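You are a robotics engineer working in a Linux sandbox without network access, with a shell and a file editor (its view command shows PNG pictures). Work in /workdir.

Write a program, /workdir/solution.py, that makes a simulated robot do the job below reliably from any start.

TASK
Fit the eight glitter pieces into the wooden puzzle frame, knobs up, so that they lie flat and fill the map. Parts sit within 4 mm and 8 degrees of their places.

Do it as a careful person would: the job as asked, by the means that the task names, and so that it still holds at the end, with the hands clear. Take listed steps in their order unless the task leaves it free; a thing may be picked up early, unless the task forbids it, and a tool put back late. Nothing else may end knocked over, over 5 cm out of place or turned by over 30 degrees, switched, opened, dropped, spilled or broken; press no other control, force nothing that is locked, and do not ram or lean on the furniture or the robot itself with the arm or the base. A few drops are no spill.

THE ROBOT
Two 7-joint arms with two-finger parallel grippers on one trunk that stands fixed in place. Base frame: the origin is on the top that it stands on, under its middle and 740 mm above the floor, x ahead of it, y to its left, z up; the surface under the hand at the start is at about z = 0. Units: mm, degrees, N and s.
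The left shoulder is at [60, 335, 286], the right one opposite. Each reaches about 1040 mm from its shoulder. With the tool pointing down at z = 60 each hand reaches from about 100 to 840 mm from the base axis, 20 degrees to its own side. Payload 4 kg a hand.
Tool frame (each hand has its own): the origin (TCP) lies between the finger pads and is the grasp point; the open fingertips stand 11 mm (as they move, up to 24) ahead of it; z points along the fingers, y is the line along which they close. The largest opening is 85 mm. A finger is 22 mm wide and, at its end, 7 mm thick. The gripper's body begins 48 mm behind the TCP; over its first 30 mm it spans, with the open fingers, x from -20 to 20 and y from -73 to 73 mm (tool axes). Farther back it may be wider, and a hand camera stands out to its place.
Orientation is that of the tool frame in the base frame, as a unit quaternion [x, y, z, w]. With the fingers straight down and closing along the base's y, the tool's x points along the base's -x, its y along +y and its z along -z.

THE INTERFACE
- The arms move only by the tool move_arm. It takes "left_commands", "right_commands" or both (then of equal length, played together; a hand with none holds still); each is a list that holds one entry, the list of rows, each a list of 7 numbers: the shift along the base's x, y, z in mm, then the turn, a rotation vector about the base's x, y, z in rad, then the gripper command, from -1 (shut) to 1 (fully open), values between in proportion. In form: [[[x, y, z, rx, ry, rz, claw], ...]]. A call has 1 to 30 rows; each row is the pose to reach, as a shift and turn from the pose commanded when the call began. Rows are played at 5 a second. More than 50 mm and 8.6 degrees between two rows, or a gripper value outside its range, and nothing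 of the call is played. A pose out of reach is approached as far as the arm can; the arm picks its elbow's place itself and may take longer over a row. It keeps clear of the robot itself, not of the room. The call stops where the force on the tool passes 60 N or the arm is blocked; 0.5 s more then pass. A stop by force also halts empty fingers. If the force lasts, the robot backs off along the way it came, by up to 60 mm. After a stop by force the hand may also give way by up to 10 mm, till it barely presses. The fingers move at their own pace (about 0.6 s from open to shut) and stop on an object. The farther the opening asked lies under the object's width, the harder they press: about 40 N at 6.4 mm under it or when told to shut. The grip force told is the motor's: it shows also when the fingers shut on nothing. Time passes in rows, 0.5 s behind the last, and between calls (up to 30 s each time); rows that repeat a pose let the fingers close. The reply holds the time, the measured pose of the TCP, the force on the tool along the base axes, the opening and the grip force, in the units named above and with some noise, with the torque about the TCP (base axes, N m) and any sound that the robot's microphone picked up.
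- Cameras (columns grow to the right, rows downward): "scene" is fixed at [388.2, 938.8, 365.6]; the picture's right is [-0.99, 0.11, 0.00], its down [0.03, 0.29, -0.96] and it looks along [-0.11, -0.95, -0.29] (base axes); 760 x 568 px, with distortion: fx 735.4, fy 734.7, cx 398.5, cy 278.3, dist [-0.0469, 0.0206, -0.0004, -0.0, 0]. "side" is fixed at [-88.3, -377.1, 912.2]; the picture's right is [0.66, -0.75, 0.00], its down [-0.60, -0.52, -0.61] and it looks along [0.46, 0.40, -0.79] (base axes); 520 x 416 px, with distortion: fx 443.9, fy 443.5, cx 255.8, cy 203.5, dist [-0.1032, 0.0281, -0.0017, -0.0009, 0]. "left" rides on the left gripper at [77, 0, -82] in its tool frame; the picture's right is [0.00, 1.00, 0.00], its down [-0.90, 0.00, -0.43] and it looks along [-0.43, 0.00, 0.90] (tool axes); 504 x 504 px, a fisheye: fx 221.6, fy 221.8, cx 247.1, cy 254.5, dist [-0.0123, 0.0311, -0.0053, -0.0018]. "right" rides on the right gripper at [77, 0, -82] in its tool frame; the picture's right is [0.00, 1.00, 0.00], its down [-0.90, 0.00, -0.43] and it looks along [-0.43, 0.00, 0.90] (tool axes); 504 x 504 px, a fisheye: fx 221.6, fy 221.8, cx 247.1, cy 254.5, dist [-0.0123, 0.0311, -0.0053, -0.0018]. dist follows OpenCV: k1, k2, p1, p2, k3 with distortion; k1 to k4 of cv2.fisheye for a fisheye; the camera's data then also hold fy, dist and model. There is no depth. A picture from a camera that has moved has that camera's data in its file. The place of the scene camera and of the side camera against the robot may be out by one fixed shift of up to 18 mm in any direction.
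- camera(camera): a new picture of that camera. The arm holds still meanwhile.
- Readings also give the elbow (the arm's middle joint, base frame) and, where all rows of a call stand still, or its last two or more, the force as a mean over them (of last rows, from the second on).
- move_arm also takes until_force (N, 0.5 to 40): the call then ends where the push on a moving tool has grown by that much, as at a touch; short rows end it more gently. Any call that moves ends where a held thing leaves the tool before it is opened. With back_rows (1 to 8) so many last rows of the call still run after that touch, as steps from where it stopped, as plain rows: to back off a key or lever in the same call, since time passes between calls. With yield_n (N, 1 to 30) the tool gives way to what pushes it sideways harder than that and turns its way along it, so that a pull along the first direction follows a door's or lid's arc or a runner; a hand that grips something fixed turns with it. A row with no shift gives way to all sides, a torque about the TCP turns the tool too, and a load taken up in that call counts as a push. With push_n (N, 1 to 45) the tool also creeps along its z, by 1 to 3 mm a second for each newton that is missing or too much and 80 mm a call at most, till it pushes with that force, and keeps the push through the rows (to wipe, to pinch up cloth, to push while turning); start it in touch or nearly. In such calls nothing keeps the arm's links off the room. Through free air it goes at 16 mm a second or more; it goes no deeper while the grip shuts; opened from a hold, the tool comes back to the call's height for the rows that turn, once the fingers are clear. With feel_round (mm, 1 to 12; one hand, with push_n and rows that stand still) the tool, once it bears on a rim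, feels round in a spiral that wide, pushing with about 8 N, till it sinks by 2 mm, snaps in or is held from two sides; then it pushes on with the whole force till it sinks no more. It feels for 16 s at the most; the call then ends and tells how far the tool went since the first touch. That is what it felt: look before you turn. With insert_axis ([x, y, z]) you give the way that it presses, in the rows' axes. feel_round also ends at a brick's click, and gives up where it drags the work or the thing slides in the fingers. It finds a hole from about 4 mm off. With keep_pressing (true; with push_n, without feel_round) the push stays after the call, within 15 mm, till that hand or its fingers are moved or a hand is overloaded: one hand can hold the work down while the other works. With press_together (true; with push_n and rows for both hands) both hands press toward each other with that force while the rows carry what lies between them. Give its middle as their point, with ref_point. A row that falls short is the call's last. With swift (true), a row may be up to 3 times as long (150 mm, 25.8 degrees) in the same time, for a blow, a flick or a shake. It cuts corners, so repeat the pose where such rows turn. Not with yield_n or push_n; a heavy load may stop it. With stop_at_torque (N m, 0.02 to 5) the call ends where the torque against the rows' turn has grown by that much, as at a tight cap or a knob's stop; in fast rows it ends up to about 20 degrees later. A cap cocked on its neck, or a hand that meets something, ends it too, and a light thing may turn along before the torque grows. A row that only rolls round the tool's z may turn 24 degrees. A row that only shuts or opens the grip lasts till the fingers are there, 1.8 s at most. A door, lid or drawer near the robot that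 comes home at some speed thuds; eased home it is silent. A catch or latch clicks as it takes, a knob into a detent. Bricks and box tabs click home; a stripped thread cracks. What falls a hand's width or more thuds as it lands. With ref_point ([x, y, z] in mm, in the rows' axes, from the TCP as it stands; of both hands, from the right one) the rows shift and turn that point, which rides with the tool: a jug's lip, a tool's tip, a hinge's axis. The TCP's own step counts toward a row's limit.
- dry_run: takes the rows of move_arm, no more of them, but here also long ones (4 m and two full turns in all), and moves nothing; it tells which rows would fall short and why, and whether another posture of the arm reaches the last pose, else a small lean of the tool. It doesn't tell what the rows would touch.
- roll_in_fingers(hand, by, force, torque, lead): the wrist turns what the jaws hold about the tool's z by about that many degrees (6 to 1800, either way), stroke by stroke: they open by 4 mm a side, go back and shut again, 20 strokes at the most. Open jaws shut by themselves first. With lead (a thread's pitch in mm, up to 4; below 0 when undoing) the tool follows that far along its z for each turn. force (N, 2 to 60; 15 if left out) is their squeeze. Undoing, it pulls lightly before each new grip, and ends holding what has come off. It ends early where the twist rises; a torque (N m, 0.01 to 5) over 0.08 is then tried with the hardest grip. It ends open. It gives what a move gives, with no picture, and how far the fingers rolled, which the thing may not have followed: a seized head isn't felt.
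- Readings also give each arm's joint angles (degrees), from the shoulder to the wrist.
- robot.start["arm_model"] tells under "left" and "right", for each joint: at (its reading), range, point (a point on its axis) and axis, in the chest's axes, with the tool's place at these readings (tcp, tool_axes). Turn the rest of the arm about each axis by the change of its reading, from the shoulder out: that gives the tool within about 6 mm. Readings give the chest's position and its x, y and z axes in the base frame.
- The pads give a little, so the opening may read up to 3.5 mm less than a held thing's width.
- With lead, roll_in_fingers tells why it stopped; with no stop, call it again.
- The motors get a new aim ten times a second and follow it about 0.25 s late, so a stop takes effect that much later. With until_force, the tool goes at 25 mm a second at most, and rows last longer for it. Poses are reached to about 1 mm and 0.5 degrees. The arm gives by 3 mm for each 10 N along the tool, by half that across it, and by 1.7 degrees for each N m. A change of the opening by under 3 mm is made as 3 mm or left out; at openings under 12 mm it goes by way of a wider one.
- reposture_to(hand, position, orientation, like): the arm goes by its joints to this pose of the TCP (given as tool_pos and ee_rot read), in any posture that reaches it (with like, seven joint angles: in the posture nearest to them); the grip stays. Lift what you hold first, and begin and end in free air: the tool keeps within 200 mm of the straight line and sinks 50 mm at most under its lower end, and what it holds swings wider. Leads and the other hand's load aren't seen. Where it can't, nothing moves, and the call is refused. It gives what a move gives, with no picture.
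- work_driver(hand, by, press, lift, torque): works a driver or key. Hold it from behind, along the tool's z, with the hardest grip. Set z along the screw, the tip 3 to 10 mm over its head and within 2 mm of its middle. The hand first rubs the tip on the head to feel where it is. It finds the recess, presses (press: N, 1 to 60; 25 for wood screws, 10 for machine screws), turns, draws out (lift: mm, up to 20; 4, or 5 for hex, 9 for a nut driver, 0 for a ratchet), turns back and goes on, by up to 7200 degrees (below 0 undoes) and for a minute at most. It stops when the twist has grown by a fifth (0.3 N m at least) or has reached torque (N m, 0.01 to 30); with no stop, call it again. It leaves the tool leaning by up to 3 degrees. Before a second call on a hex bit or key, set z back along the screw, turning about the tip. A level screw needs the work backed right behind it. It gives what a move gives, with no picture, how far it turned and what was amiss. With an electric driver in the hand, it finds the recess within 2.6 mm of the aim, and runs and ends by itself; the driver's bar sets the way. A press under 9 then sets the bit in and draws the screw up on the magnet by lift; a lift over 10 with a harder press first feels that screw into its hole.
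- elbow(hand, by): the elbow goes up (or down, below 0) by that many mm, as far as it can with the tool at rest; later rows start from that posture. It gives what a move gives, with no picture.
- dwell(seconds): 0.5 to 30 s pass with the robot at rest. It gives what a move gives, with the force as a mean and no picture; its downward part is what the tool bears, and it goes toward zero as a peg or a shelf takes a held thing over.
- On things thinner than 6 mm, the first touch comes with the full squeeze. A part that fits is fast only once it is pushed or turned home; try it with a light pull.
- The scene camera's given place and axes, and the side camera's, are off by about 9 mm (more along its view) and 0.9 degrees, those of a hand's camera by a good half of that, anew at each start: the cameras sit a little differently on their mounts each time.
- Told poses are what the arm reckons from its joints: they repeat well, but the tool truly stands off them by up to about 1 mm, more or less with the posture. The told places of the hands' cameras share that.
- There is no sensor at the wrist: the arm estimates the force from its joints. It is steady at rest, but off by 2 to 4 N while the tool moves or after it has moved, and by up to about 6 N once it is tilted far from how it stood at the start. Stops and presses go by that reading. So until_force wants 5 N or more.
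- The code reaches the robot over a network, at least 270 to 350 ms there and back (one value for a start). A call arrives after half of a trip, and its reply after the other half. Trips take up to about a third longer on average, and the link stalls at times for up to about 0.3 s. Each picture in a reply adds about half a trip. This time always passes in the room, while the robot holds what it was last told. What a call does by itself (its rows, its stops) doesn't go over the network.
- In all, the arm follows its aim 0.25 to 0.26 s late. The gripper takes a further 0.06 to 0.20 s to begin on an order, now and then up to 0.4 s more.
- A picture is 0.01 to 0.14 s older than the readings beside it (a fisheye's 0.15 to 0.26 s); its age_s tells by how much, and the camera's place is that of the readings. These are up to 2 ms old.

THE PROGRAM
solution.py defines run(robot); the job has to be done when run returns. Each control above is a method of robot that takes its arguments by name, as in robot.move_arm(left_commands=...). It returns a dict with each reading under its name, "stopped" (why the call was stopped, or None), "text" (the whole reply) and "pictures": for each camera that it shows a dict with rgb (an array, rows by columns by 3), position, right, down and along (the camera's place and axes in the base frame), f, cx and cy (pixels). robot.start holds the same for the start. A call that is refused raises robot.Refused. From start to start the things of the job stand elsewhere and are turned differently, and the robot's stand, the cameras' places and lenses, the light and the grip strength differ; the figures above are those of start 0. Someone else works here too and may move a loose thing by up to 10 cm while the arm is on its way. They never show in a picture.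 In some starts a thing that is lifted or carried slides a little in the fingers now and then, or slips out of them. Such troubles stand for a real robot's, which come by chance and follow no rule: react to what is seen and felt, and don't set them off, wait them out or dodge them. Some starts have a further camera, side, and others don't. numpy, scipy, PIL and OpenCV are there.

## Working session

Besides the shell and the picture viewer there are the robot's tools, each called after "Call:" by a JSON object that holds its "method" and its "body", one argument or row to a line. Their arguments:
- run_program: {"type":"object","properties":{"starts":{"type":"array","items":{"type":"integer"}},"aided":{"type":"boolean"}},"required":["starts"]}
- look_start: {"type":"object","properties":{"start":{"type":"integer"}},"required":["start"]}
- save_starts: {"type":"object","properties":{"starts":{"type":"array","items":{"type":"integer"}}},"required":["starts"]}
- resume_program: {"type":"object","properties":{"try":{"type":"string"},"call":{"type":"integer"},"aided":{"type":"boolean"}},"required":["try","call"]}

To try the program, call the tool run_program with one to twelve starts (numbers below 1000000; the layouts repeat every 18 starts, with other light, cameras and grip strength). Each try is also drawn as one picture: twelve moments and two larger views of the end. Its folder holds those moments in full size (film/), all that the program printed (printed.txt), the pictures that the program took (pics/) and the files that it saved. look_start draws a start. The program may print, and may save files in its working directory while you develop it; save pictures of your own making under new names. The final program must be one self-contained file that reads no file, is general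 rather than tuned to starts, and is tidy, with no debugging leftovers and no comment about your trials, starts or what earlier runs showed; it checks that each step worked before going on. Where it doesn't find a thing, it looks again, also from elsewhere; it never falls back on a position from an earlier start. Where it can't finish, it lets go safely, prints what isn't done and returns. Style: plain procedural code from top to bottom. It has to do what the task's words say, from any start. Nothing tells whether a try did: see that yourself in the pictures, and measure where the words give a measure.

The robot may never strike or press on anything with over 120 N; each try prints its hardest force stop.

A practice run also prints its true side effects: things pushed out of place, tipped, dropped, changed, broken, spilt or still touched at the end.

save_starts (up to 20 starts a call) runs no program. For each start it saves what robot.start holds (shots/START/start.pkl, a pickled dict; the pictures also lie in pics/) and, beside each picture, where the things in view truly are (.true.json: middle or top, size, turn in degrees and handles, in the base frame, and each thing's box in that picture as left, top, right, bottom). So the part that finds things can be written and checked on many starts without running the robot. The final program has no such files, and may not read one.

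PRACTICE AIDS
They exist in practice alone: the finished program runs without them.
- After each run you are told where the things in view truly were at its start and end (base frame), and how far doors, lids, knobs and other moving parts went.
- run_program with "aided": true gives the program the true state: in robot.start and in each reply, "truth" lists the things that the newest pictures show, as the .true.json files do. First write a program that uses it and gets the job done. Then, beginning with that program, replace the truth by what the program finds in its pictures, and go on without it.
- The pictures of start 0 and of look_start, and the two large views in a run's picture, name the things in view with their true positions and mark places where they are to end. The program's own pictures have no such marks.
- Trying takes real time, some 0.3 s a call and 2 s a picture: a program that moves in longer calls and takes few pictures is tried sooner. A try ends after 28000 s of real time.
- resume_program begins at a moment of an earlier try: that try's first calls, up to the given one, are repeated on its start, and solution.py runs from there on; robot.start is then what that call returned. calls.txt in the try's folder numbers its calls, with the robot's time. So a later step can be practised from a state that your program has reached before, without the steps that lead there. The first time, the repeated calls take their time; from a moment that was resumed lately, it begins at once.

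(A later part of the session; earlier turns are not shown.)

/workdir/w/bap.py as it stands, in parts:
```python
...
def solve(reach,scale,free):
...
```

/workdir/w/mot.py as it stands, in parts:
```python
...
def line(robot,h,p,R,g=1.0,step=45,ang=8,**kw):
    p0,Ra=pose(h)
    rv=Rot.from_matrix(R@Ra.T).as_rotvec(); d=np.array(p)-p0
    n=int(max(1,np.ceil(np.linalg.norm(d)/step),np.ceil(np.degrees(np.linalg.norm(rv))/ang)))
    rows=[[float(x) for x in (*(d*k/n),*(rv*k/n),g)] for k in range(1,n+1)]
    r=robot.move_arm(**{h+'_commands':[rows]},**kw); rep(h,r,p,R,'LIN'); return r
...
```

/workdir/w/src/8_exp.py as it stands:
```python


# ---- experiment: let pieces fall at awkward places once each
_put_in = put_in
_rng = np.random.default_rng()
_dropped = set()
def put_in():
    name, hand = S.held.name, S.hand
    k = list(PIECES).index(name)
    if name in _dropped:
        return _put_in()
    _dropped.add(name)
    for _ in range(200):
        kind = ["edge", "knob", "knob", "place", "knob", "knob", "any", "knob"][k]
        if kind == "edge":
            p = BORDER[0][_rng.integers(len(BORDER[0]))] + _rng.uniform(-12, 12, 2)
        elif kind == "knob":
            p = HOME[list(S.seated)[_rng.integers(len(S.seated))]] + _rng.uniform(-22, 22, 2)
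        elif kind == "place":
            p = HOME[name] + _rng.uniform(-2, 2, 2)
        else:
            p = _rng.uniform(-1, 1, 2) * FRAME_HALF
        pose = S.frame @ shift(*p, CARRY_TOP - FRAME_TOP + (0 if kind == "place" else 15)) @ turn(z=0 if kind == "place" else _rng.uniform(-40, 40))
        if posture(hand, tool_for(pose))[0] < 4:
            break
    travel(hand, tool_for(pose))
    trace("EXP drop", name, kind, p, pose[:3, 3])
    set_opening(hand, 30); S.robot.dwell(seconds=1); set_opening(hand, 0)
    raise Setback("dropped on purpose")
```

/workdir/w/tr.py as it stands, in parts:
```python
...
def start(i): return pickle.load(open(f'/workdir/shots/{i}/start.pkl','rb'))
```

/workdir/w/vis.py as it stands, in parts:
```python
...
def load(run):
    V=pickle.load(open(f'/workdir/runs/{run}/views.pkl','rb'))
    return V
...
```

```bash
cd /workdir; grep -v "   fit " runs/012_start40/log.txt | grep -n "60 N" ; n=$(grep -v "   fit " runs/012_start40/log.txt | grep -n "60 N" | head -1 | cut -d: -f1); grep -v "   fit " runs/012_start40/log.txt | sed -n "$((n-14)),$((n+16))p" | cut -c1-220; echo; grep -v "   fit " runs/012_start36/log.txt | grep -A8 "EXP" | cut -c1-200
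```

```text
110: 375 SETBACK the left arm stopped: stopped (left hand): the force on the tool passed its limit at 60 N (the readings are from after the stop); the commanded pose is now the measured one
 331       move feel_in l [ 0.31  0.05 -1.77 -0.    0.08 -0.07] [1.8 0.4 1.6] stopped in row 14 (left hand): the force on the tool changed by as much as was asked; the 
 331 touch south-east 0 height -1.23 [ 0.21  0.28 -1.23  0.07 -0.04  0.07] [1.8, 0.4, 1.6]
 332       move put_in l [-0.09 -0.06 -0.7  -0.    0.08 -0.07] [1.8 0.4 0.1] 
 336       move clear_hand l [ 0.14 -0.28 -0.7  -0.06  0.15  0.  ] [-0.2 -1.2 -0.9] 
 339       move rise l [-0.28 -0.14 -0.07  0.04  0.11  0.  ] [-1.  -0.4 -0.6] 
 341       swing l [222.  57. 105.] [ 59.  21.   0. 127.  -0.  33. -29.] [ 59.  21.  -0. 127.  -0.  32. -29.]
 345       swing l [199. -40. 105.] [ 69.  28.   0. 113.  -0.  39. -24.] [ 69.  28.  -0. 113.   0.  39. -25.]
 347    seen south-east share 0.95 side 0.6 up 0.8
 347    seen north-east share 1.00 side 0.6 up 0.5
 347 seated {'seast': [0.1, 0.4, 0.1], 'neast': [0.4, 0.4, 0.1]}
 352       swing l [150. 195. 200.] [ 56. -12.   0. 139.   0.  54.  34.] [ 56. -12.  -0. 139.   0.  53.  34.]
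 358       swing l [342. 103. 200.] [ 39.  15.   0. 111.  -0.  54.  66.] [ 38.  15.  -0. 111.   0.  55.  66.]
 365       swing l [559. 172. 200.] [ 18.  34.   0.  80.  -0.  67. 132.] [ 16.  34.  -2.  79.   1.  67. 131.]
 370       swing l [522. 469. 200.] [-17.  29.   0.  88.  -0.  63. 137.] [-17.  29.  -1.  89.   1.  62. 136.]
 375 SETBACK the left arm stopped: stopped (left hand): the force on the tool passed its limit at 60 N (the readings are from after the stop); the commanded pose is now the measured one
 389       swing l [138. 107. 200.] [  71.   -1.    0.  130.    0.   51. -146.] [  57.   -1.  -13.  130.   -0.   51. -145.]
 404       swing l [287.  48. 200.] [ 51.  15.   0. 111.  -0.  54. -66.] [ 51.  15.  -1. 111.   0.  54. -67.]
 420       swing l [477. 162. 200.] [22. 25.  0. 95.  0. 60. -7.] [22. 25.  0. 95. -0. 60. -7.]
 426       swing l [457. 418. 200.] [-13.  20.   0. 103.  -0.  57.  -2.] [-12.  20.   0. 104.  -0.  56.  -2.]
 435       swing l [262. 437. 200.] [-28.  -2.   0. 131.  -0.  51. -77.] [-21.  -3.   7. 132.   0.  51. -77.]
 442       swing l [354. 330. 561.] [  0.  -8.   0.  68.   0. 105.   0.] [ -2.  -8.  -1.  68.  -0. 105.   0.]
 451       swing r [ 138. -107.  200.] [  71.   -1.    0.  130.    0.   51. -146.] [  49.   -1.  -21.  129.   -0.   51. -145.]
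 452 found lakes 1.59 [  40.94 -179.79    7.75] 2 False
 452 handle lakes left direct True -100 lean 0 [  40.94 -179.79    7.75] 2
 464       swing r [ 354. -330.  561.] [  0.  -8.   0.  68.   0. 105.   0.] [  1.  -8.   1.  68.   0. 105.   0.]
 470       swing l [ -59. -172.  109.] [ 104.   39.    0.   90.    2.   50. -101.] [ 104.   39.    1.   89.    1.   50. -100.]
 474       move pick_up l [ 0.8  -0.44  0.07 -0.2  -0.08 -0.03] [ 1.6 -1.9  0.1] 
 475       move pick_up l [-0.58 -0.13  0.52  0.04  0.03 -0.02] [ 0.5  0.5 -0.9] 
 480       move pick_up l [ 0.41  0.08 -0.41 -0.01  0.13 -0.03] [ 0.6  0.8 -1. ] 
 483       move pick_up l [-0.18 -0.1   0.2   0.11  0.13 -0.02] [ 2.1 -0.8  0.6] 
 486       move pick_up l [ 0.79 -0.44 -0.16 -0.11  0.   -0.  ] [-0.1 -1.  -2.2] 

 134 EXP drop north-east edge [-144.9     4.77] [104.74  -2.64  82.45]
 138 SETBACK dropped on purpose
 144       move clear_hand r [-0.46  0.39 -0.09 -0.14 -0.08  0.  ] [1.8 0.4 0.4] 
 147       swing r [137. -35. 170.] [ 75.  11.   0. 123.  -0.  46.  60.] [ 78.  11.   3. 123.  -1.  46.  61.]
 148 found north-east 1.13 [ 88.36 -21.15  26.4 ] 22 False
 148 SETBACK the north-east piece is out of reach
 148 SETBACK the north-east piece is out of reach
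 148 SETBACK the north-east piece is out of reach
 148 SETBACK the north-east piece is out of reach
```

View /workdir/runs/012_start36/film.png

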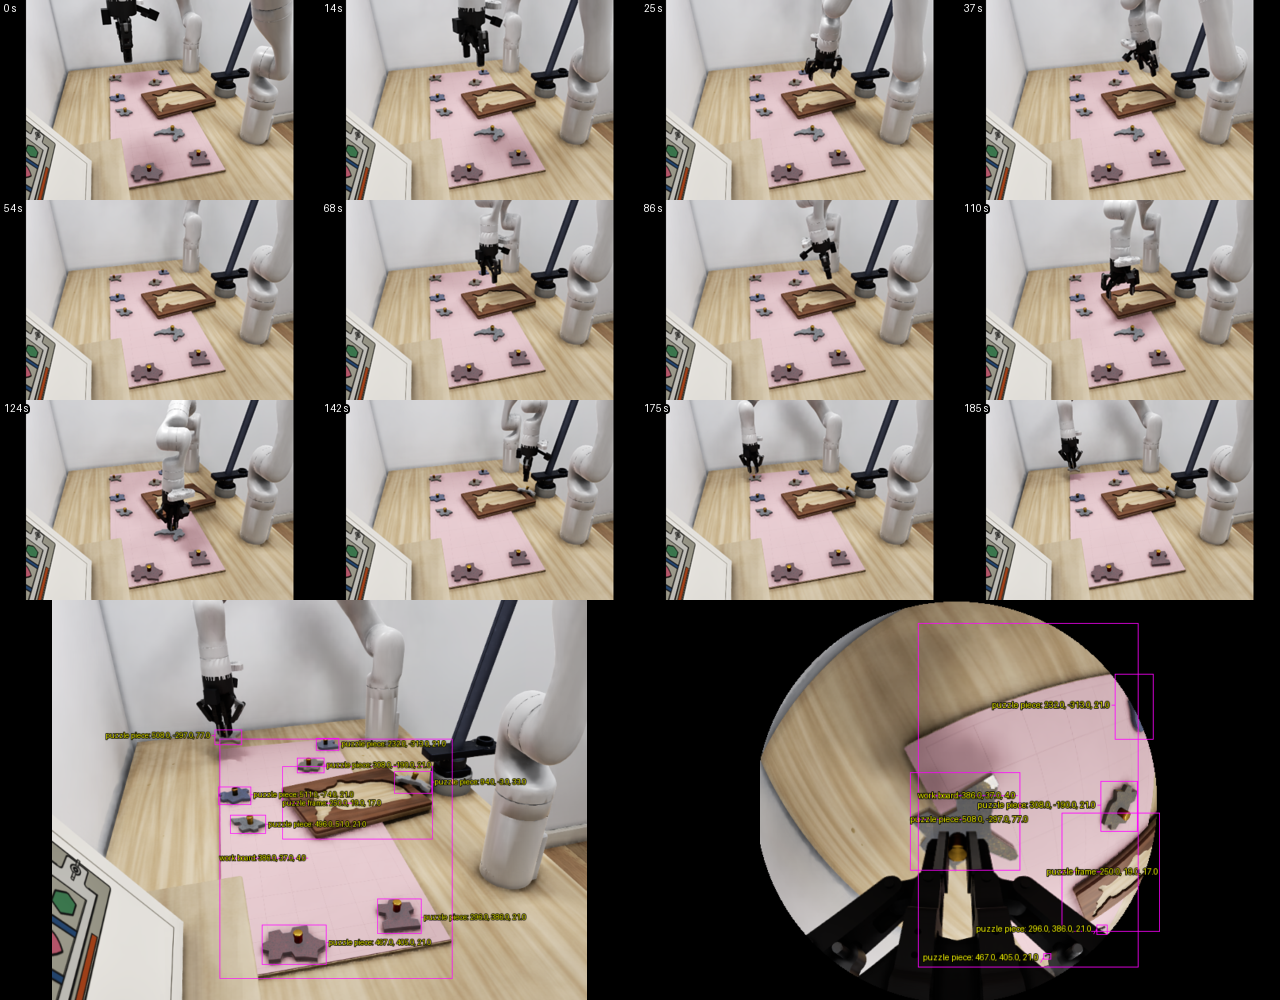

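```bash
cd /workdir; awk '{print}' runs/012_start40/calls.txt | grep -n "" | sed -n 1,3p | cut -c1-300; grep -n " 3[67][0-9]\.[0-9]\| 38[0-9]\.[0-9]" runs/012_start40/calls.txt | cut -c1-420 | head -20; ls runs/012_start40 runs/012_start40/film
```

```text
1:1 8.6 s reposture_to
2:2 11.5 s reposture_to
3:3 12.9 s dwell
167:167 365.0 s reposture_to
168:168 366.3 s dwell
169:169 366.7 s camera
170:170 370.2 s reposture_to
171:171 371.6 s dwell
172:172 371.9 s camera
173:173 374.9 s reposture_to
174:174 389.3 s reposture_to
runs/012_start40:
calls.txt
film
film.png
log.txt
pics
printed.txt
solution.py
views.pkl

runs/012_start40/film:
00_0s.png
01_42s.png
02_86s.png
03_129s.png
04_201s.png
05_281s.png
06_404s.png
07_556s.png
08_767s.png
09_899s.png
10_1054s.png
11_1213s.png
```

View /workdir/runs/012_start40/film.png

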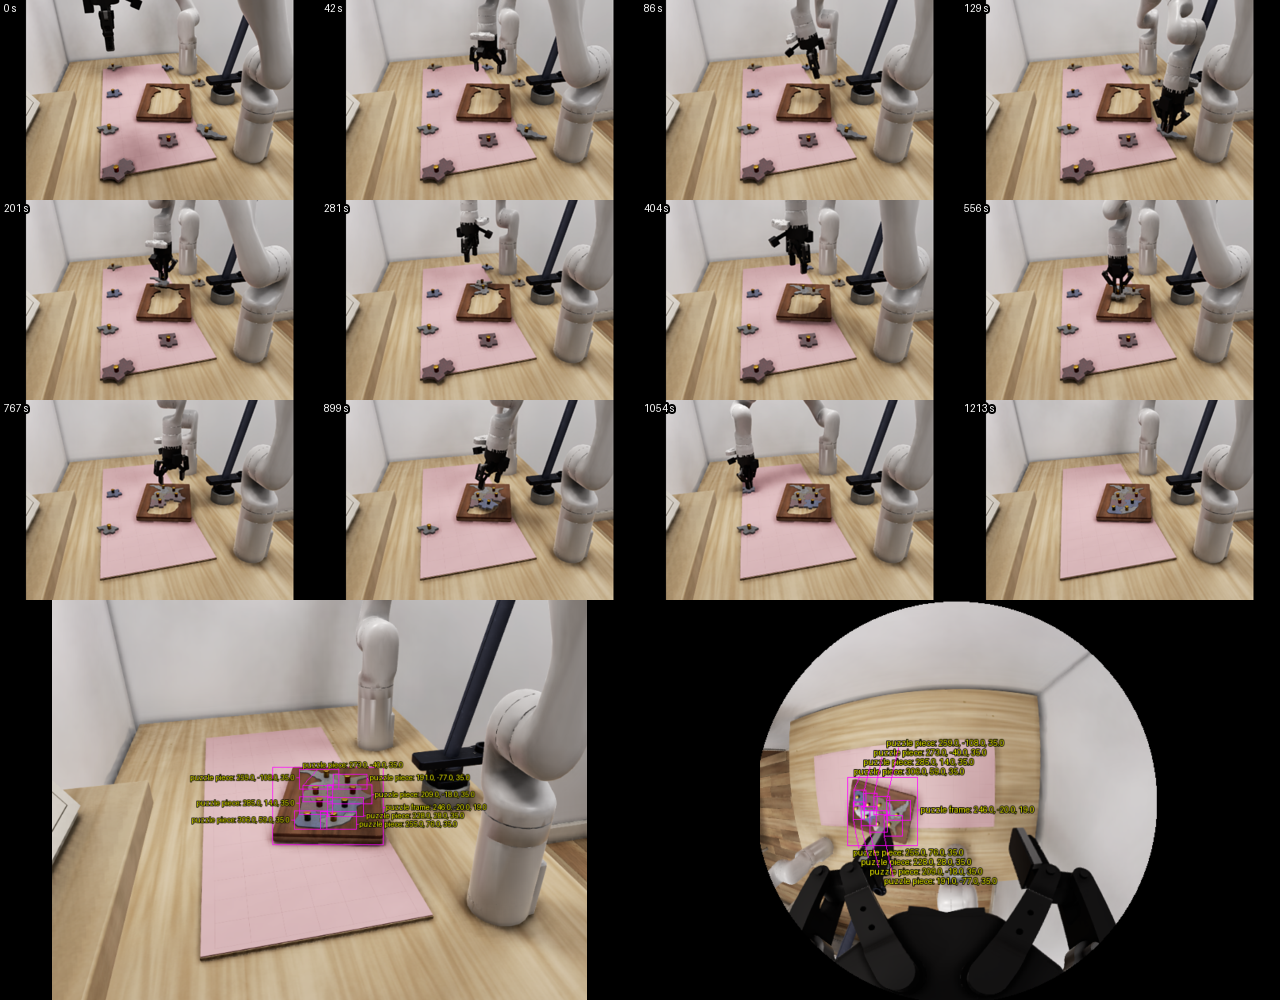

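```bash
cd /workdir; cat > /tmp/v.py <<'EOF'
import pickle,numpy as np,cv2
np.set_printoptions(precision=1,suppress=True)
V=pickle.load(open('runs/012_start40/views.pkl','rb'))
ims=[]
for v in V:
    if 364<v['time']<440:
        print(v['time'],v['hand'],v['tool'][:3,3],v['q'],v['tool'][:3,0])
        if round(v['time']) in (367,372,428,437): ims.append(v['pic']['rgb'])
cv2.imwrite('/tmp/a.png',np.vstack([np.hstack(ims[:2]),np.hstack(ims[2:4])])[...,::-1])
EOF
python3 /tmp/v.py; grep -c . runs/012_start40/printed.txt
```

```text
366.3 left [558.7 172.6 199.7] [ 16.1  34.1  -2.3  79.4   1.4  66.6 131.4] [-0.9 -0.5  0. ]
371.6 left [522.3 467.7 199.7] [-17.3  28.9  -1.3  88.6   1.1  62.5 136. ] [-0.5 -0.9 -0. ]
390.6 left [138.5 106.9 200.1] [  56.8   -0.6  -13.3  129.5   -0.2   51.2 -144.7] [0.3 1.  0. ]
405.4 left [286.7  48.1 200. ] [ 50.6  14.8  -0.9 110.9   0.6  54.3 -66.9] [1.  0.3 0. ]
421.4 left [476.3 161.8 199.6] [22.1 25.1  0.3 95.1 -0.2 60.  -6.9] [ 1.  -0.3 -0. ]
427.0 left [456.1 418.5 199.5] [-12.2  19.7   0.5 103.6  -0.1  56.5  -2.3] [1.  0.3 0. ]
436.4 left [261.5 436.1 200.5] [-20.9  -2.8   6.8 131.4   0.4  51.2 -77.4] [-0.3  1.   0. ]
11Traceback (most recent call last):
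  File "/tmp/v.py", line 9, in <module>
    cv2.imwrite('/tmp/a.png',np.vstack([np.hstack(ims[:2]),np.hstack(ims[2:4])])[...,::-1])
                                                           ~~~~~~~~~^^^^^^^^^^
    return _nx.concatenate(arrs, 1, dtype=dtype, casting=casting)
           ~~~~~~~~~~~~~~~^^^^^^^^^^^^^^^^^^^^^^^^^^^^^^^^^^^^^^^
ValueError: need at least one array to concatenate
```

View /tmp/a.png

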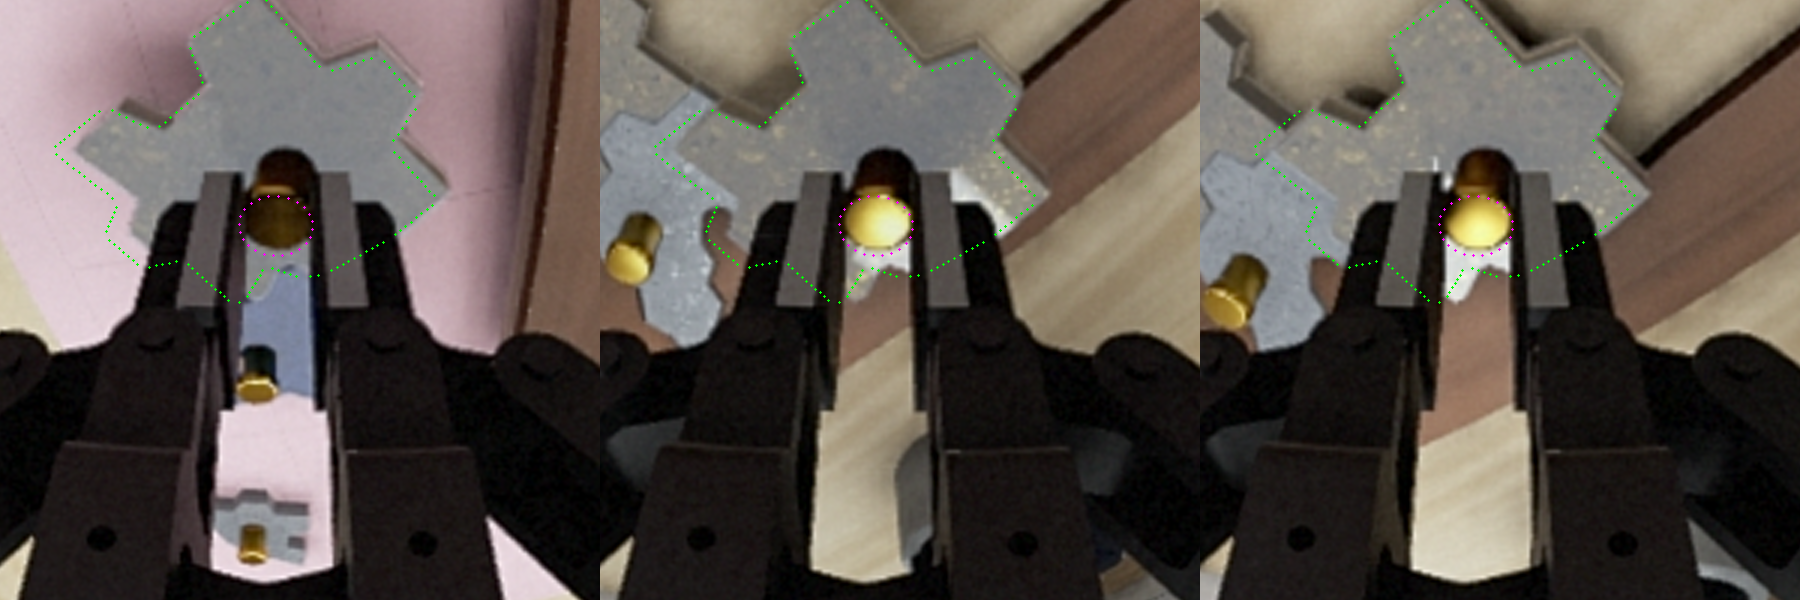

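```bash
cd /workdir; sed -i 's/if round(v\[.time.\]) in (367,372,428,437)/if round(v["time"]) in (366,372,427,436)/' /tmp/v.py; python3 /tmp/v.py >/dev/null
```

```text
(no output)
```

View /tmp/a.png

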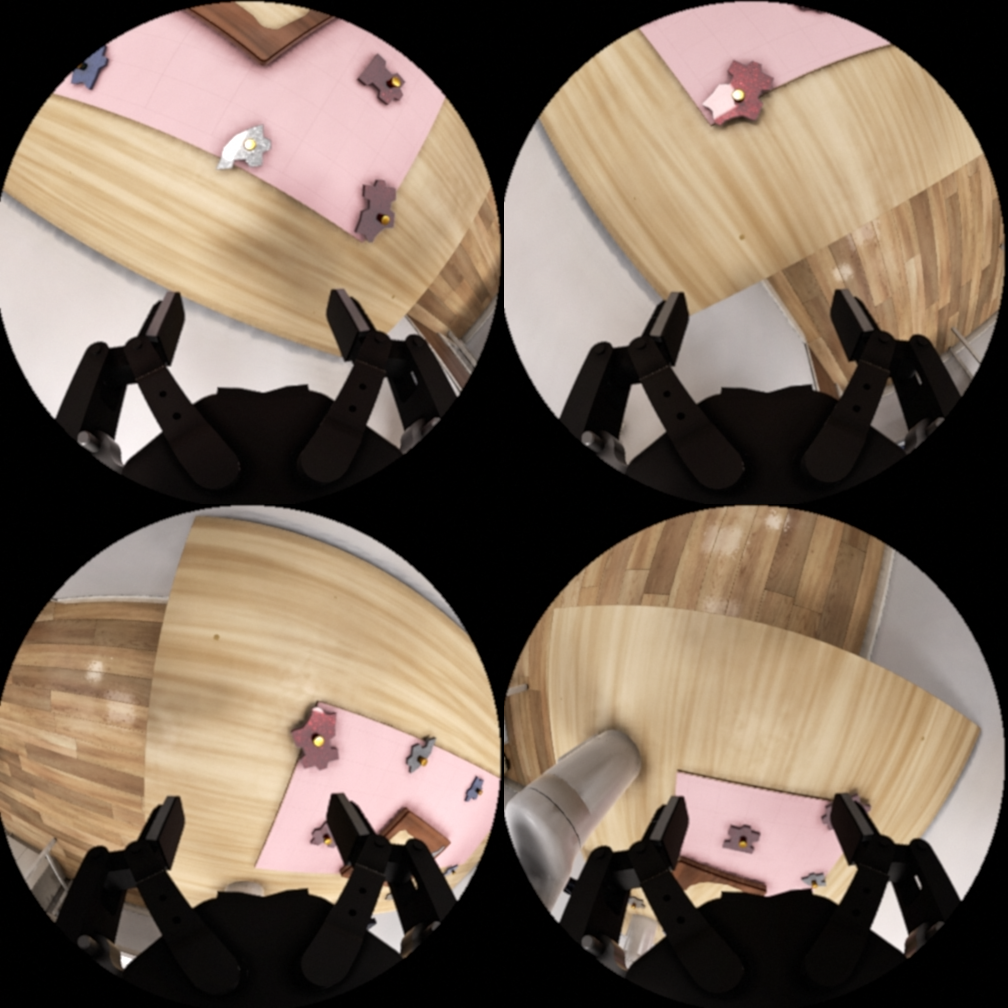

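```bash
cd /workdir; rm w/src/8_exp.py; cat > solution.py <<'EOF'
import numpy as np, cv2
def run(robot):
    for k,v in robot.start.items():
        if k not in ('pictures','arm_model','text','truth'): print(k,v)
    for c in ('scene','side','left','right'):
        try:
            p=robot.camera(camera=c)['pictures'][c]
            cv2.imwrite('my_%s.png'%c,p['rgb'][...,::-1]); print(c,p['position'],p['along'])
        except Exception as e: print(c,e)
EOF
```

```text
(no output)
```

Call:
{"method": "resume_program", "body": {
  "try": "012_start40",
  "call": 173
}}

```text
start 40: the program ran to its end; ended at 377 s after 4 calls; force stops 1, the hardest at 60 N; side effects: none; picture: runs/013_start40/film.png
truly, at the start (base frame, mm): puzzle frame middle [246.0, -19.0, 19.0], turned -106.0 degrees; puzzle piece middle [151.0, -409.0, 18.0], turned -148.0 degrees; puzzle piece middle [484.0, 118.0, 21.0], turned 32.0 degrees; puzzle piece middle [292.0, 228.0, 21.0], turned 177.0 degrees; puzzle piece middle [463.0, -146.0, 21.0], turned 108.0 degrees; puzzle piece middle [46.0, -175.0, 13.0], turned 96.0 degrees; puzzle piece middle [457.0, 321.0, 21.0], turned 125.0 degrees; puzzle piece middle [138.0, 212.0, 18.0], turned 87.0 degrees; puzzle piece middle [458.0, -474.0, 21.0], turned 145.0 degrees; work board middle [342.0, -74.0, 4.0], turned -89.0 degrees
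truly, at the end (base frame, mm): puzzle frame middle [246.0, -20.0, 19.0], turned -106.0 degrees; puzzle piece middle [151.0, -409.0, 18.0], turned -148.0 degrees; puzzle piece middle [484.0, 118.0, 21.0], turned 32.0 degrees; puzzle piece middle [293.0, 229.0, 21.0], turned 176.0 degrees; puzzle piece middle [463.0, -146.0, 21.0], turned 108.0 degrees; puzzle piece middle [46.0, -175.0, 13.0], turned 96.0 degrees; puzzle piece middle [457.0, 321.0, 21.0], turned 125.0 degrees; puzzle piece middle [259.0, -108.0, 35.0], turned -106.0 degrees; puzzle piece middle [191.0, -77.0, 34.0], turned -106.0 degrees
stopped stopped (left hand): the force on the tool passed its limit at 60 N (the readings are from after the stop); the commanded pose is now the measured one
time 374.9
left_tool_pos [461.9, 487.1, 209.7]
left_ee_rot [-0.637, 0.769, 0.045, 0.02]
left_contact_force [0.5, -0.9, 1.3]
left_ft_torque [0.13, -0.02, 0.03]
left_width 85.0
left_gripper_force 0.0
left_joint angles [-17.9, 22.1, -0.6, 98.1, 6.8, 59.8, 114.6]
left_elbow [209.0, 383.9, 676.0]
right_tool_pos [354.3, -329.0, 561.3]
right_ee_rot [0.992, 0.002, 0.13, 0.0]
right_contact_force [-1.0, -0.5, -0.2]
right_ft_torque [0.21, 0.18, 0.12]
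right_width 85.0
right_gripper_force 0.0
right_joint angles [1.2, -7.8, 1.0, 67.7, 0.1, 105.2, 0.1]
right_elbow [3.0, -335.9, 703.2]
chest position [-0.0, 0.2, 285.7]
chest axes [[1.0, 0.0001, 0.0], [-0.0001, 1.0, 0.0], [0.0, 0.0, 1.0]]
stops so far 1, the hardest at 60 N
stopped (left hand) the force on the tool passed its limit at 60 N (the readings are from after the stop); the commanded pose is now the measured one
scene [426.2 811.5 514.3] [-0.182  -0.8578 -0.4807]
side [ -38.9 -547.7  968.3] [ 0.3389  0.4095 -0.847 ]
left [450.1 405.5 285.1] [ 0.0546  0.4933 -0.8681]
right [ 407.3 -329.8  659. ] [-0.1834  0.001  -0.9831]
```

```bash
cd /workdir; ls runs/013_start40 runs/013_start40/pics; python3 -c "
import cv2,numpy as np
d='runs/013_start40/'
im=[cv2.imread(d+'my_%s.png'%c) for c in ('scene','side','left','right')]
im=[cv2.resize(i,None,fx=500/i.shape[0],fy=500/i.shape[0]) for i in im]
a=np.hstack(im[:2]);b=np.hstack(im[2:]);b=np.pad(b,((0,0),(0,a.shape[1]-b.shape[1]),(0,0)))
cv2.imwrite('/tmp/a.png',np.vstack([a,b]))"
```

```text
runs/013_start40:
calls.txt
film
film.png
my_left.png
my_right.png
my_scene.png
my_side.png
pics
printed.txt
solution.py

runs/013_start40/pics:
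208_scene.json
208_scene.png
209_side.json
209_side.png
210_left.json
210_left.png
211_right.json
211_right.png
```

View /tmp/a.png

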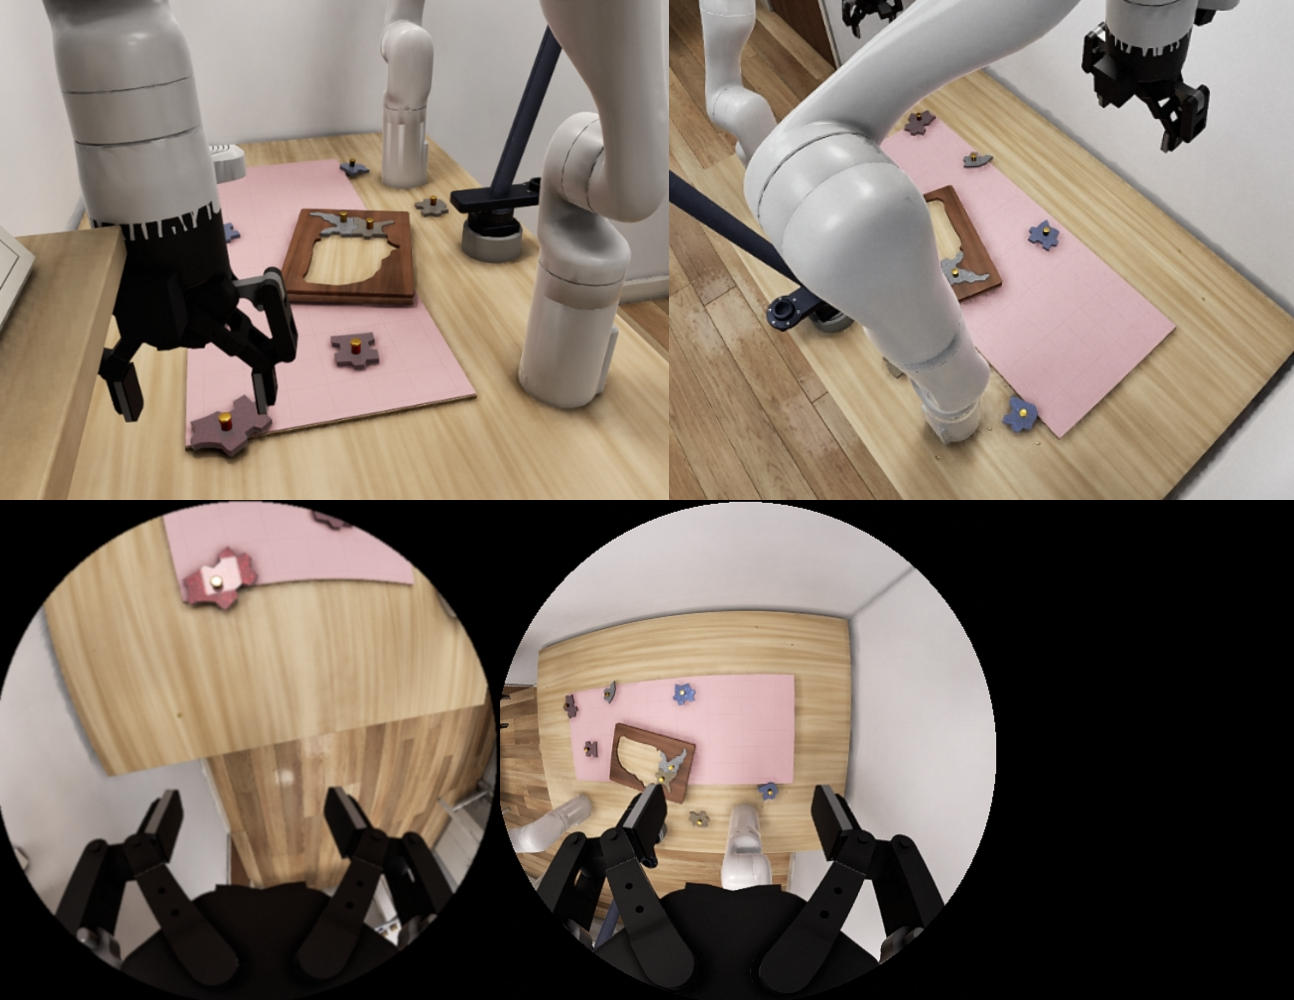

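```bash
cd /workdir; ls shots | tr '\n' ' '; python3 -c "
import cv2,numpy as np,pickle
ims=[]
for s in range(18):
    d=pickle.load(open('shots/%d/start.pkl'%s,'rb'))
    p=d['pictures']['scene']; i=cv2.resize(p['rgb'][...,::-1].copy(),(320,240)); cv2.putText(i,str(s),(5,20),0,0.7,(0,0,255),2); ims.append(i)
    print(s,np.round(p['position']),np.round(p['along'],2),p['rgb'].shape,'side' in d['pictures'])
ims+=[ims[0]*0]*2
cv2.imwrite('/tmp/a.png',np.vstack([np.hstack(ims[k:k+5]) for k in range(0,20,5)]))"
```

```text
0 1 10 11 12 13 14 15 16 17 2 3 4 5 6 7 8 9 0 [388. 939. 366.] [-0.11 -0.95 -0.29] (568, 760, 3) True
1 [ 173. 1169.  592.] [ 0.16 -0.91 -0.38] (568, 760, 3) True
2 [185. 774. 522.] [ 0.11 -0.87 -0.48] (568, 760, 3) True
3 [209. 821. 436.] [ 0.16 -0.91 -0.37] (568, 760, 3) True
4 [173. 839. 464.] [ 0.19 -0.9  -0.4 ] (568, 760, 3) True
5 [ 104. 1193.  536.] [ 0.13 -0.94 -0.32] (568, 760, 3) True
6 [ 156. 1227.  581.] [ 0.16 -0.91 -0.39] (568, 760, 3) True
7 [258. 987. 568.] [ 0.04 -0.84 -0.54] (568, 760, 3) True
8 [310. 974. 438.] [ 0.03 -0.92 -0.39] (568, 760, 3) True
9 [384. 868. 422.] [-0.13 -0.92 -0.37] (568, 760, 3) True
10 [ -14. 1220.  395.] [ 0.23 -0.95 -0.21] (568, 760, 3) True
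11 [ 33. 875. 398.] [ 0.42 -0.85 -0.31] (568, 760, 3) True
12 [408. 877. 417.] [-0.09 -0.93 -0.35] (568, 760, 3) True
13 [140. 787. 336.] [ 0.31 -0.91 -0.27] (568, 760, 3) True
14 [409. 792. 483.] [-0.12 -0.89 -0.44] (568, 760, 3) True
15 [265. 852. 544.] [ 0.09 -0.86 -0.5 ] (568, 760, 3) True
16 [451. 652. 513.] [-0.17 -0.86 -0.47] (568, 760, 3) True
17 [332. 823. 542.] [ 0.01 -0.86 -0.52] (568, 760, 3) True
```

View /tmp/a.png

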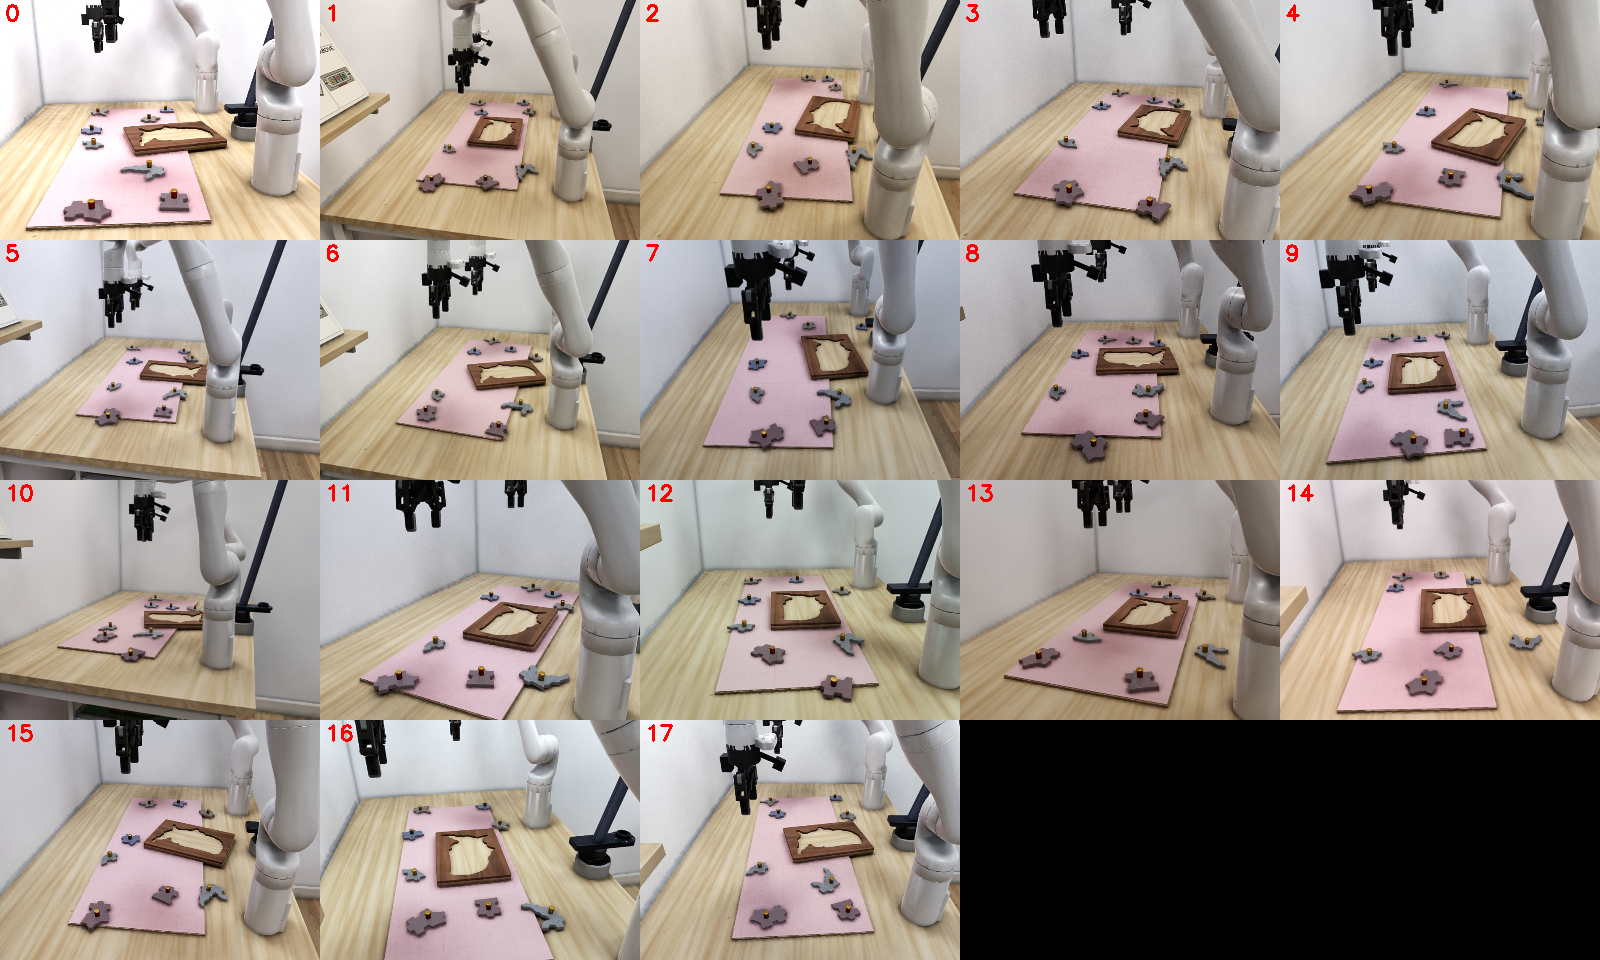

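```bash
cd /workdir; python3 -c "
import cv2,numpy as np,pickle,json,glob
ims=[]
for s in (1,5,6,10,12,14,16,8):
    d=pickle.load(open('shots/%d/start.pkl'%s,'rb'))
    i=d['pictures']['scene']['rgb'][60:400,:200,::-1].copy(); i=cv2.resize(i,None,fx=2,fy=2)
    for y in range(100,400,50): cv2.line(i,(0,(y-60)*2),(10,(y-60)*2),(0,0,255)); cv2.putText(i,str(y),(360,(y-60)*2+5),0,0.5,(0,0,255),1)
    cv2.putText(i,str(s),(5,20),0,0.7,(0,0,255),2); ims.append(i)
cv2.imwrite('/tmp/a.png',np.vstack([np.hstack(ims[:4]),np.hstack(ims[4:])]))
for s in range(18):
    f=glob.glob('shots/%d/**/*scene*.true.json'%s,recursive=True)[0]; t=json.load(open(f))
    t=t if isinstance(t,list) else t.get('things',t)
    print(s,[ {k:v for k,v in x.items() if k!='box'} for x in t if 'board' in json.dumps(x)])
" | cut -c1-200
```

```text
0 [{'name': 'work board', 'centre': [386.0, 37.0, 4.0], 'size': [820.0, 340.0, 8.0], 'yaw': -93.0, 'tilt': 0, 'foot_top_z': [0.0, 8.0]}]
1 [{'name': 'work board', 'centre': [390.0, -58.0, 4.0], 'size': [820.0, 340.0, 8.0], 'yaw': -90.0, 'tilt': 0, 'foot_top_z': [0.0, 8.0]}]
2 [{'name': 'work board', 'centre': [326.0, -120.0, 4.0], 'size': [820.0, 340.0, 8.0], 'yaw': -87.0, 'tilt': 0, 'foot_top_z': [0.0, 8.0]}]
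3 [{'name': 'work board', 'centre': [396.0, -104.0, 4.0], 'size': [820.0, 340.0, 8.0], 'yaw': -91.0, 'tilt': 0, 'foot_top_z': [0.0, 8.0]}]
4 [{'name': 'work board', 'centre': [342.0, -74.0, 4.0], 'size': [820.0, 340.0, 8.0], 'yaw': -89.0, 'tilt': 0, 'foot_top_z': [0.0, 8.0]}]
5 [{'name': 'work board', 'centre': [378.0, -111.0, 4.0], 'size': [820.0, 340.0, 8.0], 'yaw': -88.0, 'tilt': 0, 'foot_top_z': [0.0, 8.0]}]
6 [{'name': 'work board', 'centre': [382.0, 55.0, 4.0], 'size': [820.0, 340.0, 8.0], 'yaw': -93.0, 'tilt': 0, 'foot_top_z': [0.0, 8.0]}]
7 [{'name': 'work board', 'centre': [397.0, 142.0, 4.0], 'size': [820.0, 340.0, 8.0], 'yaw': -89.0, 'tilt': 0, 'foot_top_z': [0.0, 8.0]}]
8 [{'name': 'work board', 'centre': [404.0, 18.0, 4.0], 'size': [820.0, 340.0, 8.0], 'yaw': -92.0, 'tilt': 0, 'foot_top_z': [0.0, 8.0]}]
9 [{'name': 'work board', 'centre': [378.0, -19.0, 4.0], 'size': [820.0, 340.0, 8.0], 'yaw': -91.0, 'tilt': 0, 'foot_top_z': [0.0, 8.0]}]
10 [{'name': 'work board', 'centre': [413.0, -54.0, 4.0], 'size': [820.0, 340.0, 8.0], 'yaw': -90.0, 'tilt': 0, 'foot_top_z': [0.0, 8.0]}]
11 [{'name': 'work board', 'centre': [388.0, 29.0, 4.0], 'size': [820.0, 340.0, 8.0], 'yaw': -89.0, 'tilt': 0, 'foot_top_z': [0.0, 8.0]}]
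12 [{'name': 'work board', 'centre': [384.0, -56.0, 4.0], 'size': [820.0, 340.0, 8.0], 'yaw': -89.0, 'tilt': 0, 'foot_top_z': [0.0, 8.0]}]
13 [{'name': 'work board', 'centre': [383.0, -46.0, 4.0], 'size': [820.0, 340.0, 8.0], 'yaw': -90.0, 'tilt': 0, 'foot_top_z': [0.0, 8.0]}]
14 [{'name': 'work board', 'centre': [392.0, -49.0, 4.0], 'size': [820.0, 340.0, 8.0], 'yaw': -95.0, 'tilt': 0, 'foot_top_z': [0.0, 8.0]}]
15 [{'name': 'work board', 'centre': [384.0, -11.0, 4.0], 'size': [820.0, 340.0, 8.0], 'yaw': -89.0, 'tilt': 0, 'foot_top_z': [0.0, 8.0]}]
16 [{'name': 'work board', 'centre': [390.0, -129.0, 4.0], 'size': [820.0, 340.0, 8.0], 'yaw': -91.0, 'tilt': 0, 'foot_top_z': [0.0, 8.0]}]
17 [{'name': 'work board', 'centre': [392.0, 3.0, 4.0], 'size': [820.0, 340.0, 8.0], 'yaw': -86.0, 'tilt': 0, 'foot_top_z': [0.0, 8.0]}]
```

View /tmp/a.png

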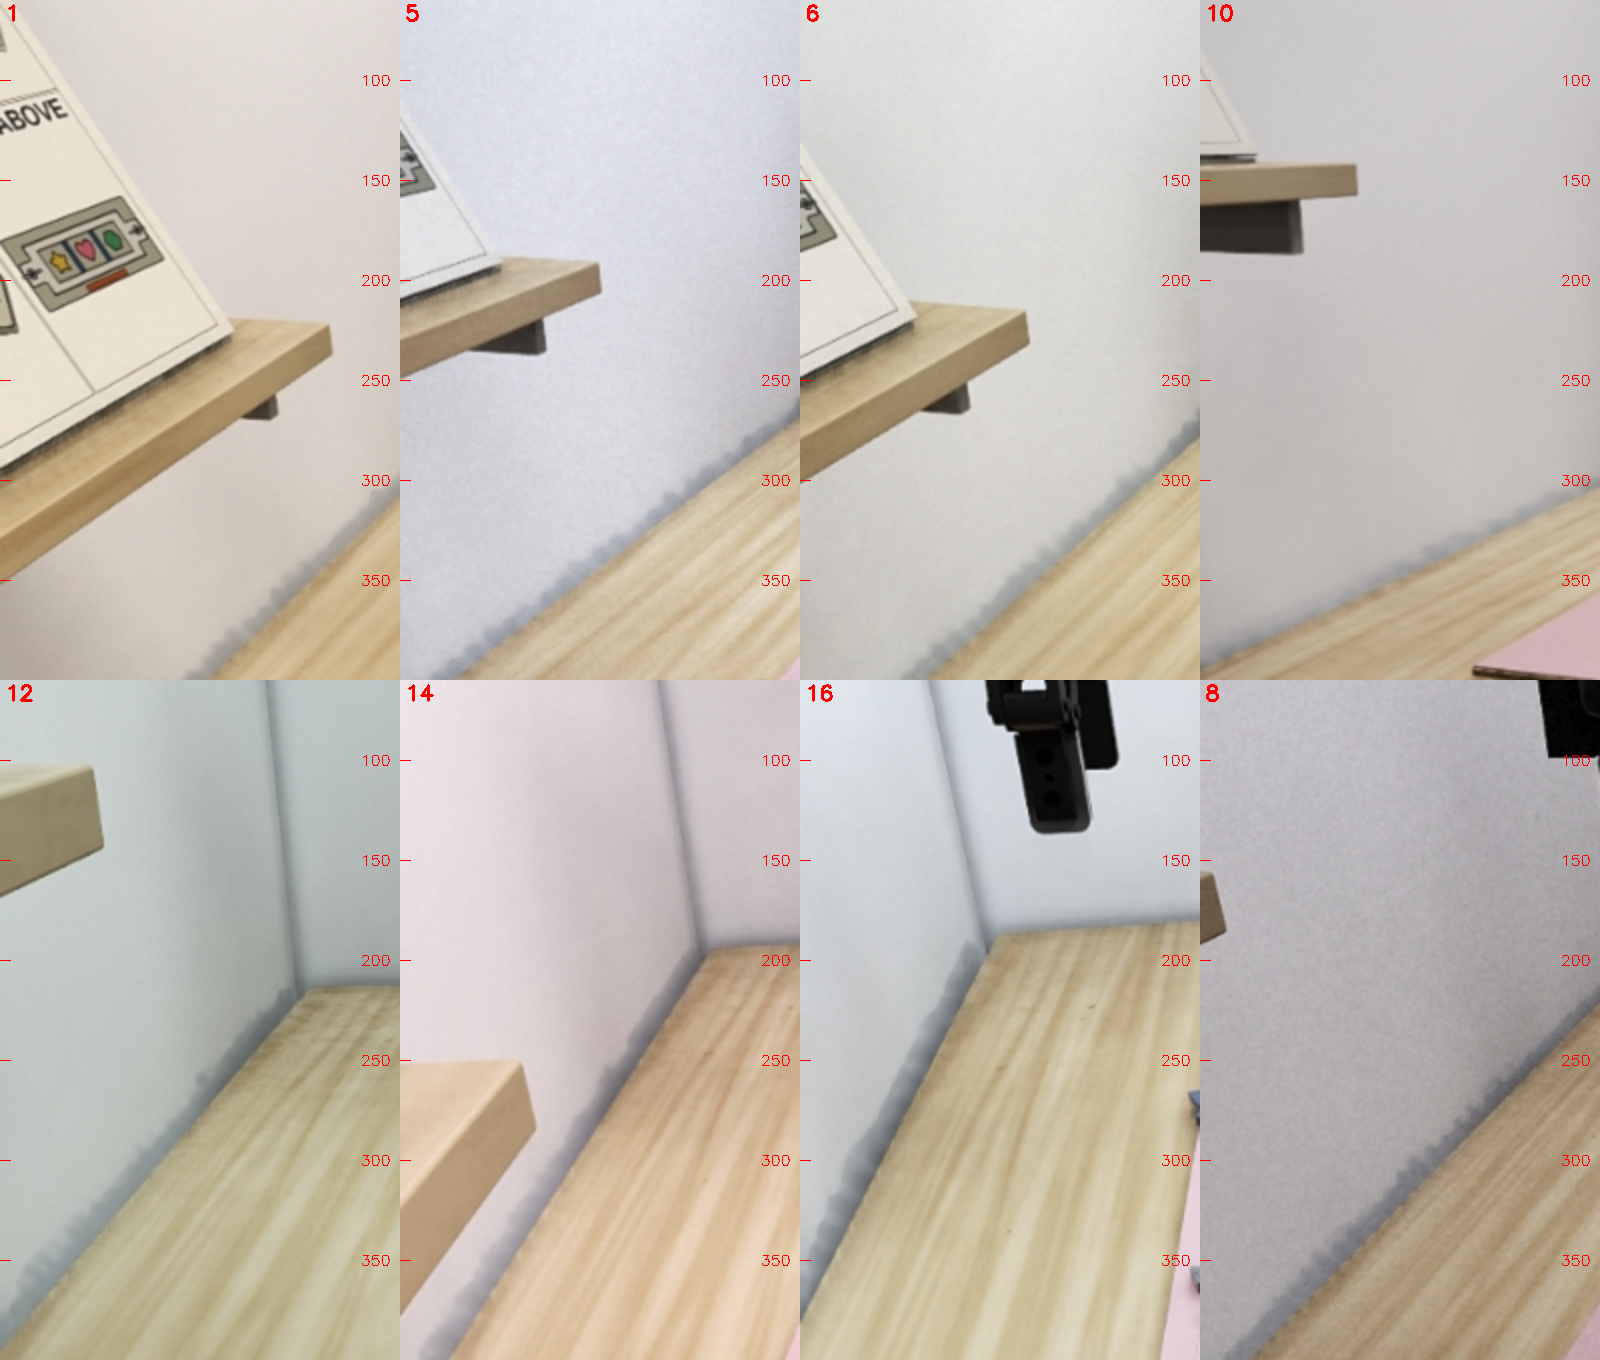

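```bash
cd /workdir; cat > /tmp/s.py <<'EOF'
import cv2,numpy as np,pickle,json,glob
np.set_printoptions(precision=0,suppress=True,linewidth=200)
C={1:(165,222),5:(99.5,191.5),6:(113,216),10:(78,142.5),12:(46.5,104),14:(60.5,250.5),8:(6.5,157.5)}
def ray(p,uv):
    K=np.array([[p['f'],0,p['cx']],[0,p['fy'],p['cy']],[0,0,1]]); x,y=cv2.undistortPoints(np.array([[uv]],float),K,np.array(p['dist']))[0,0]
    d=np.array(p['along'])+x*np.array(p['right'])+y*np.array(p['down']); return np.array(p['position']),d/np.linalg.norm(d)
def board(s):
    t=json.load(open(glob.glob('shots/%d/**/*scene*.true.json'%s,recursive=True)[0])); t=t if isinstance(t,list) else t.get('things',t)
    b=[x for x in t if 'board' in x['name']][0]; a=np.radians(b['yaw']+90)
    return np.array([*b['centre'][:2],0]),np.array([[np.cos(a),-np.sin(a),0],[np.sin(a),np.cos(a),0],[0,0,1]])
A=np.zeros((3,3));B=np.zeros(3);R=[]
for s,uv in C.items():
    p=pickle.load(open('shots/%d/start.pkl'%s,'rb'))['pictures']['scene']; o,d=ray(p,uv); c,M=board(s)
    o=M.T@(o-c); d=M.T@d; P=np.eye(3)-np.outer(d,d); A+=P;B+=P@o;R.append((s,P,o))
X=np.linalg.solve(A,B); print('corner in board axes',X,[(s,round(np.linalg.norm(P@(X-o)))) for s,P,o in R])
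for s in range(18):
    c,M=board(s); print(s,M@X+c)
EOF
python3 /tmp/s.py
```

```text
corner in board axes [141. 552. 362.] [(1, 10), (5, 30), (6, 6), (10, 26), (12, 35), (14, 50), (8, 15)]
0 [556. 581. 362.]
1 [531. 494. 362.]
2 [438. 438. 362.]
3 [547. 445. 362.]
4 [474. 480. 362.]
5 [500. 445. 362.]
6 [552. 599. 362.]
7 [529. 696. 362.]
8 [565. 565. 362.]
9 [529. 530. 362.]
10 [554. 498. 362.]
11 [520. 583. 362.]
12 [516. 498. 362.]
13 [524. 506. 362.]
14 [581. 488. 362.]
15 [516. 543. 362.]
16 [541. 420. 362.]
17 [495. 563. 362.]
```

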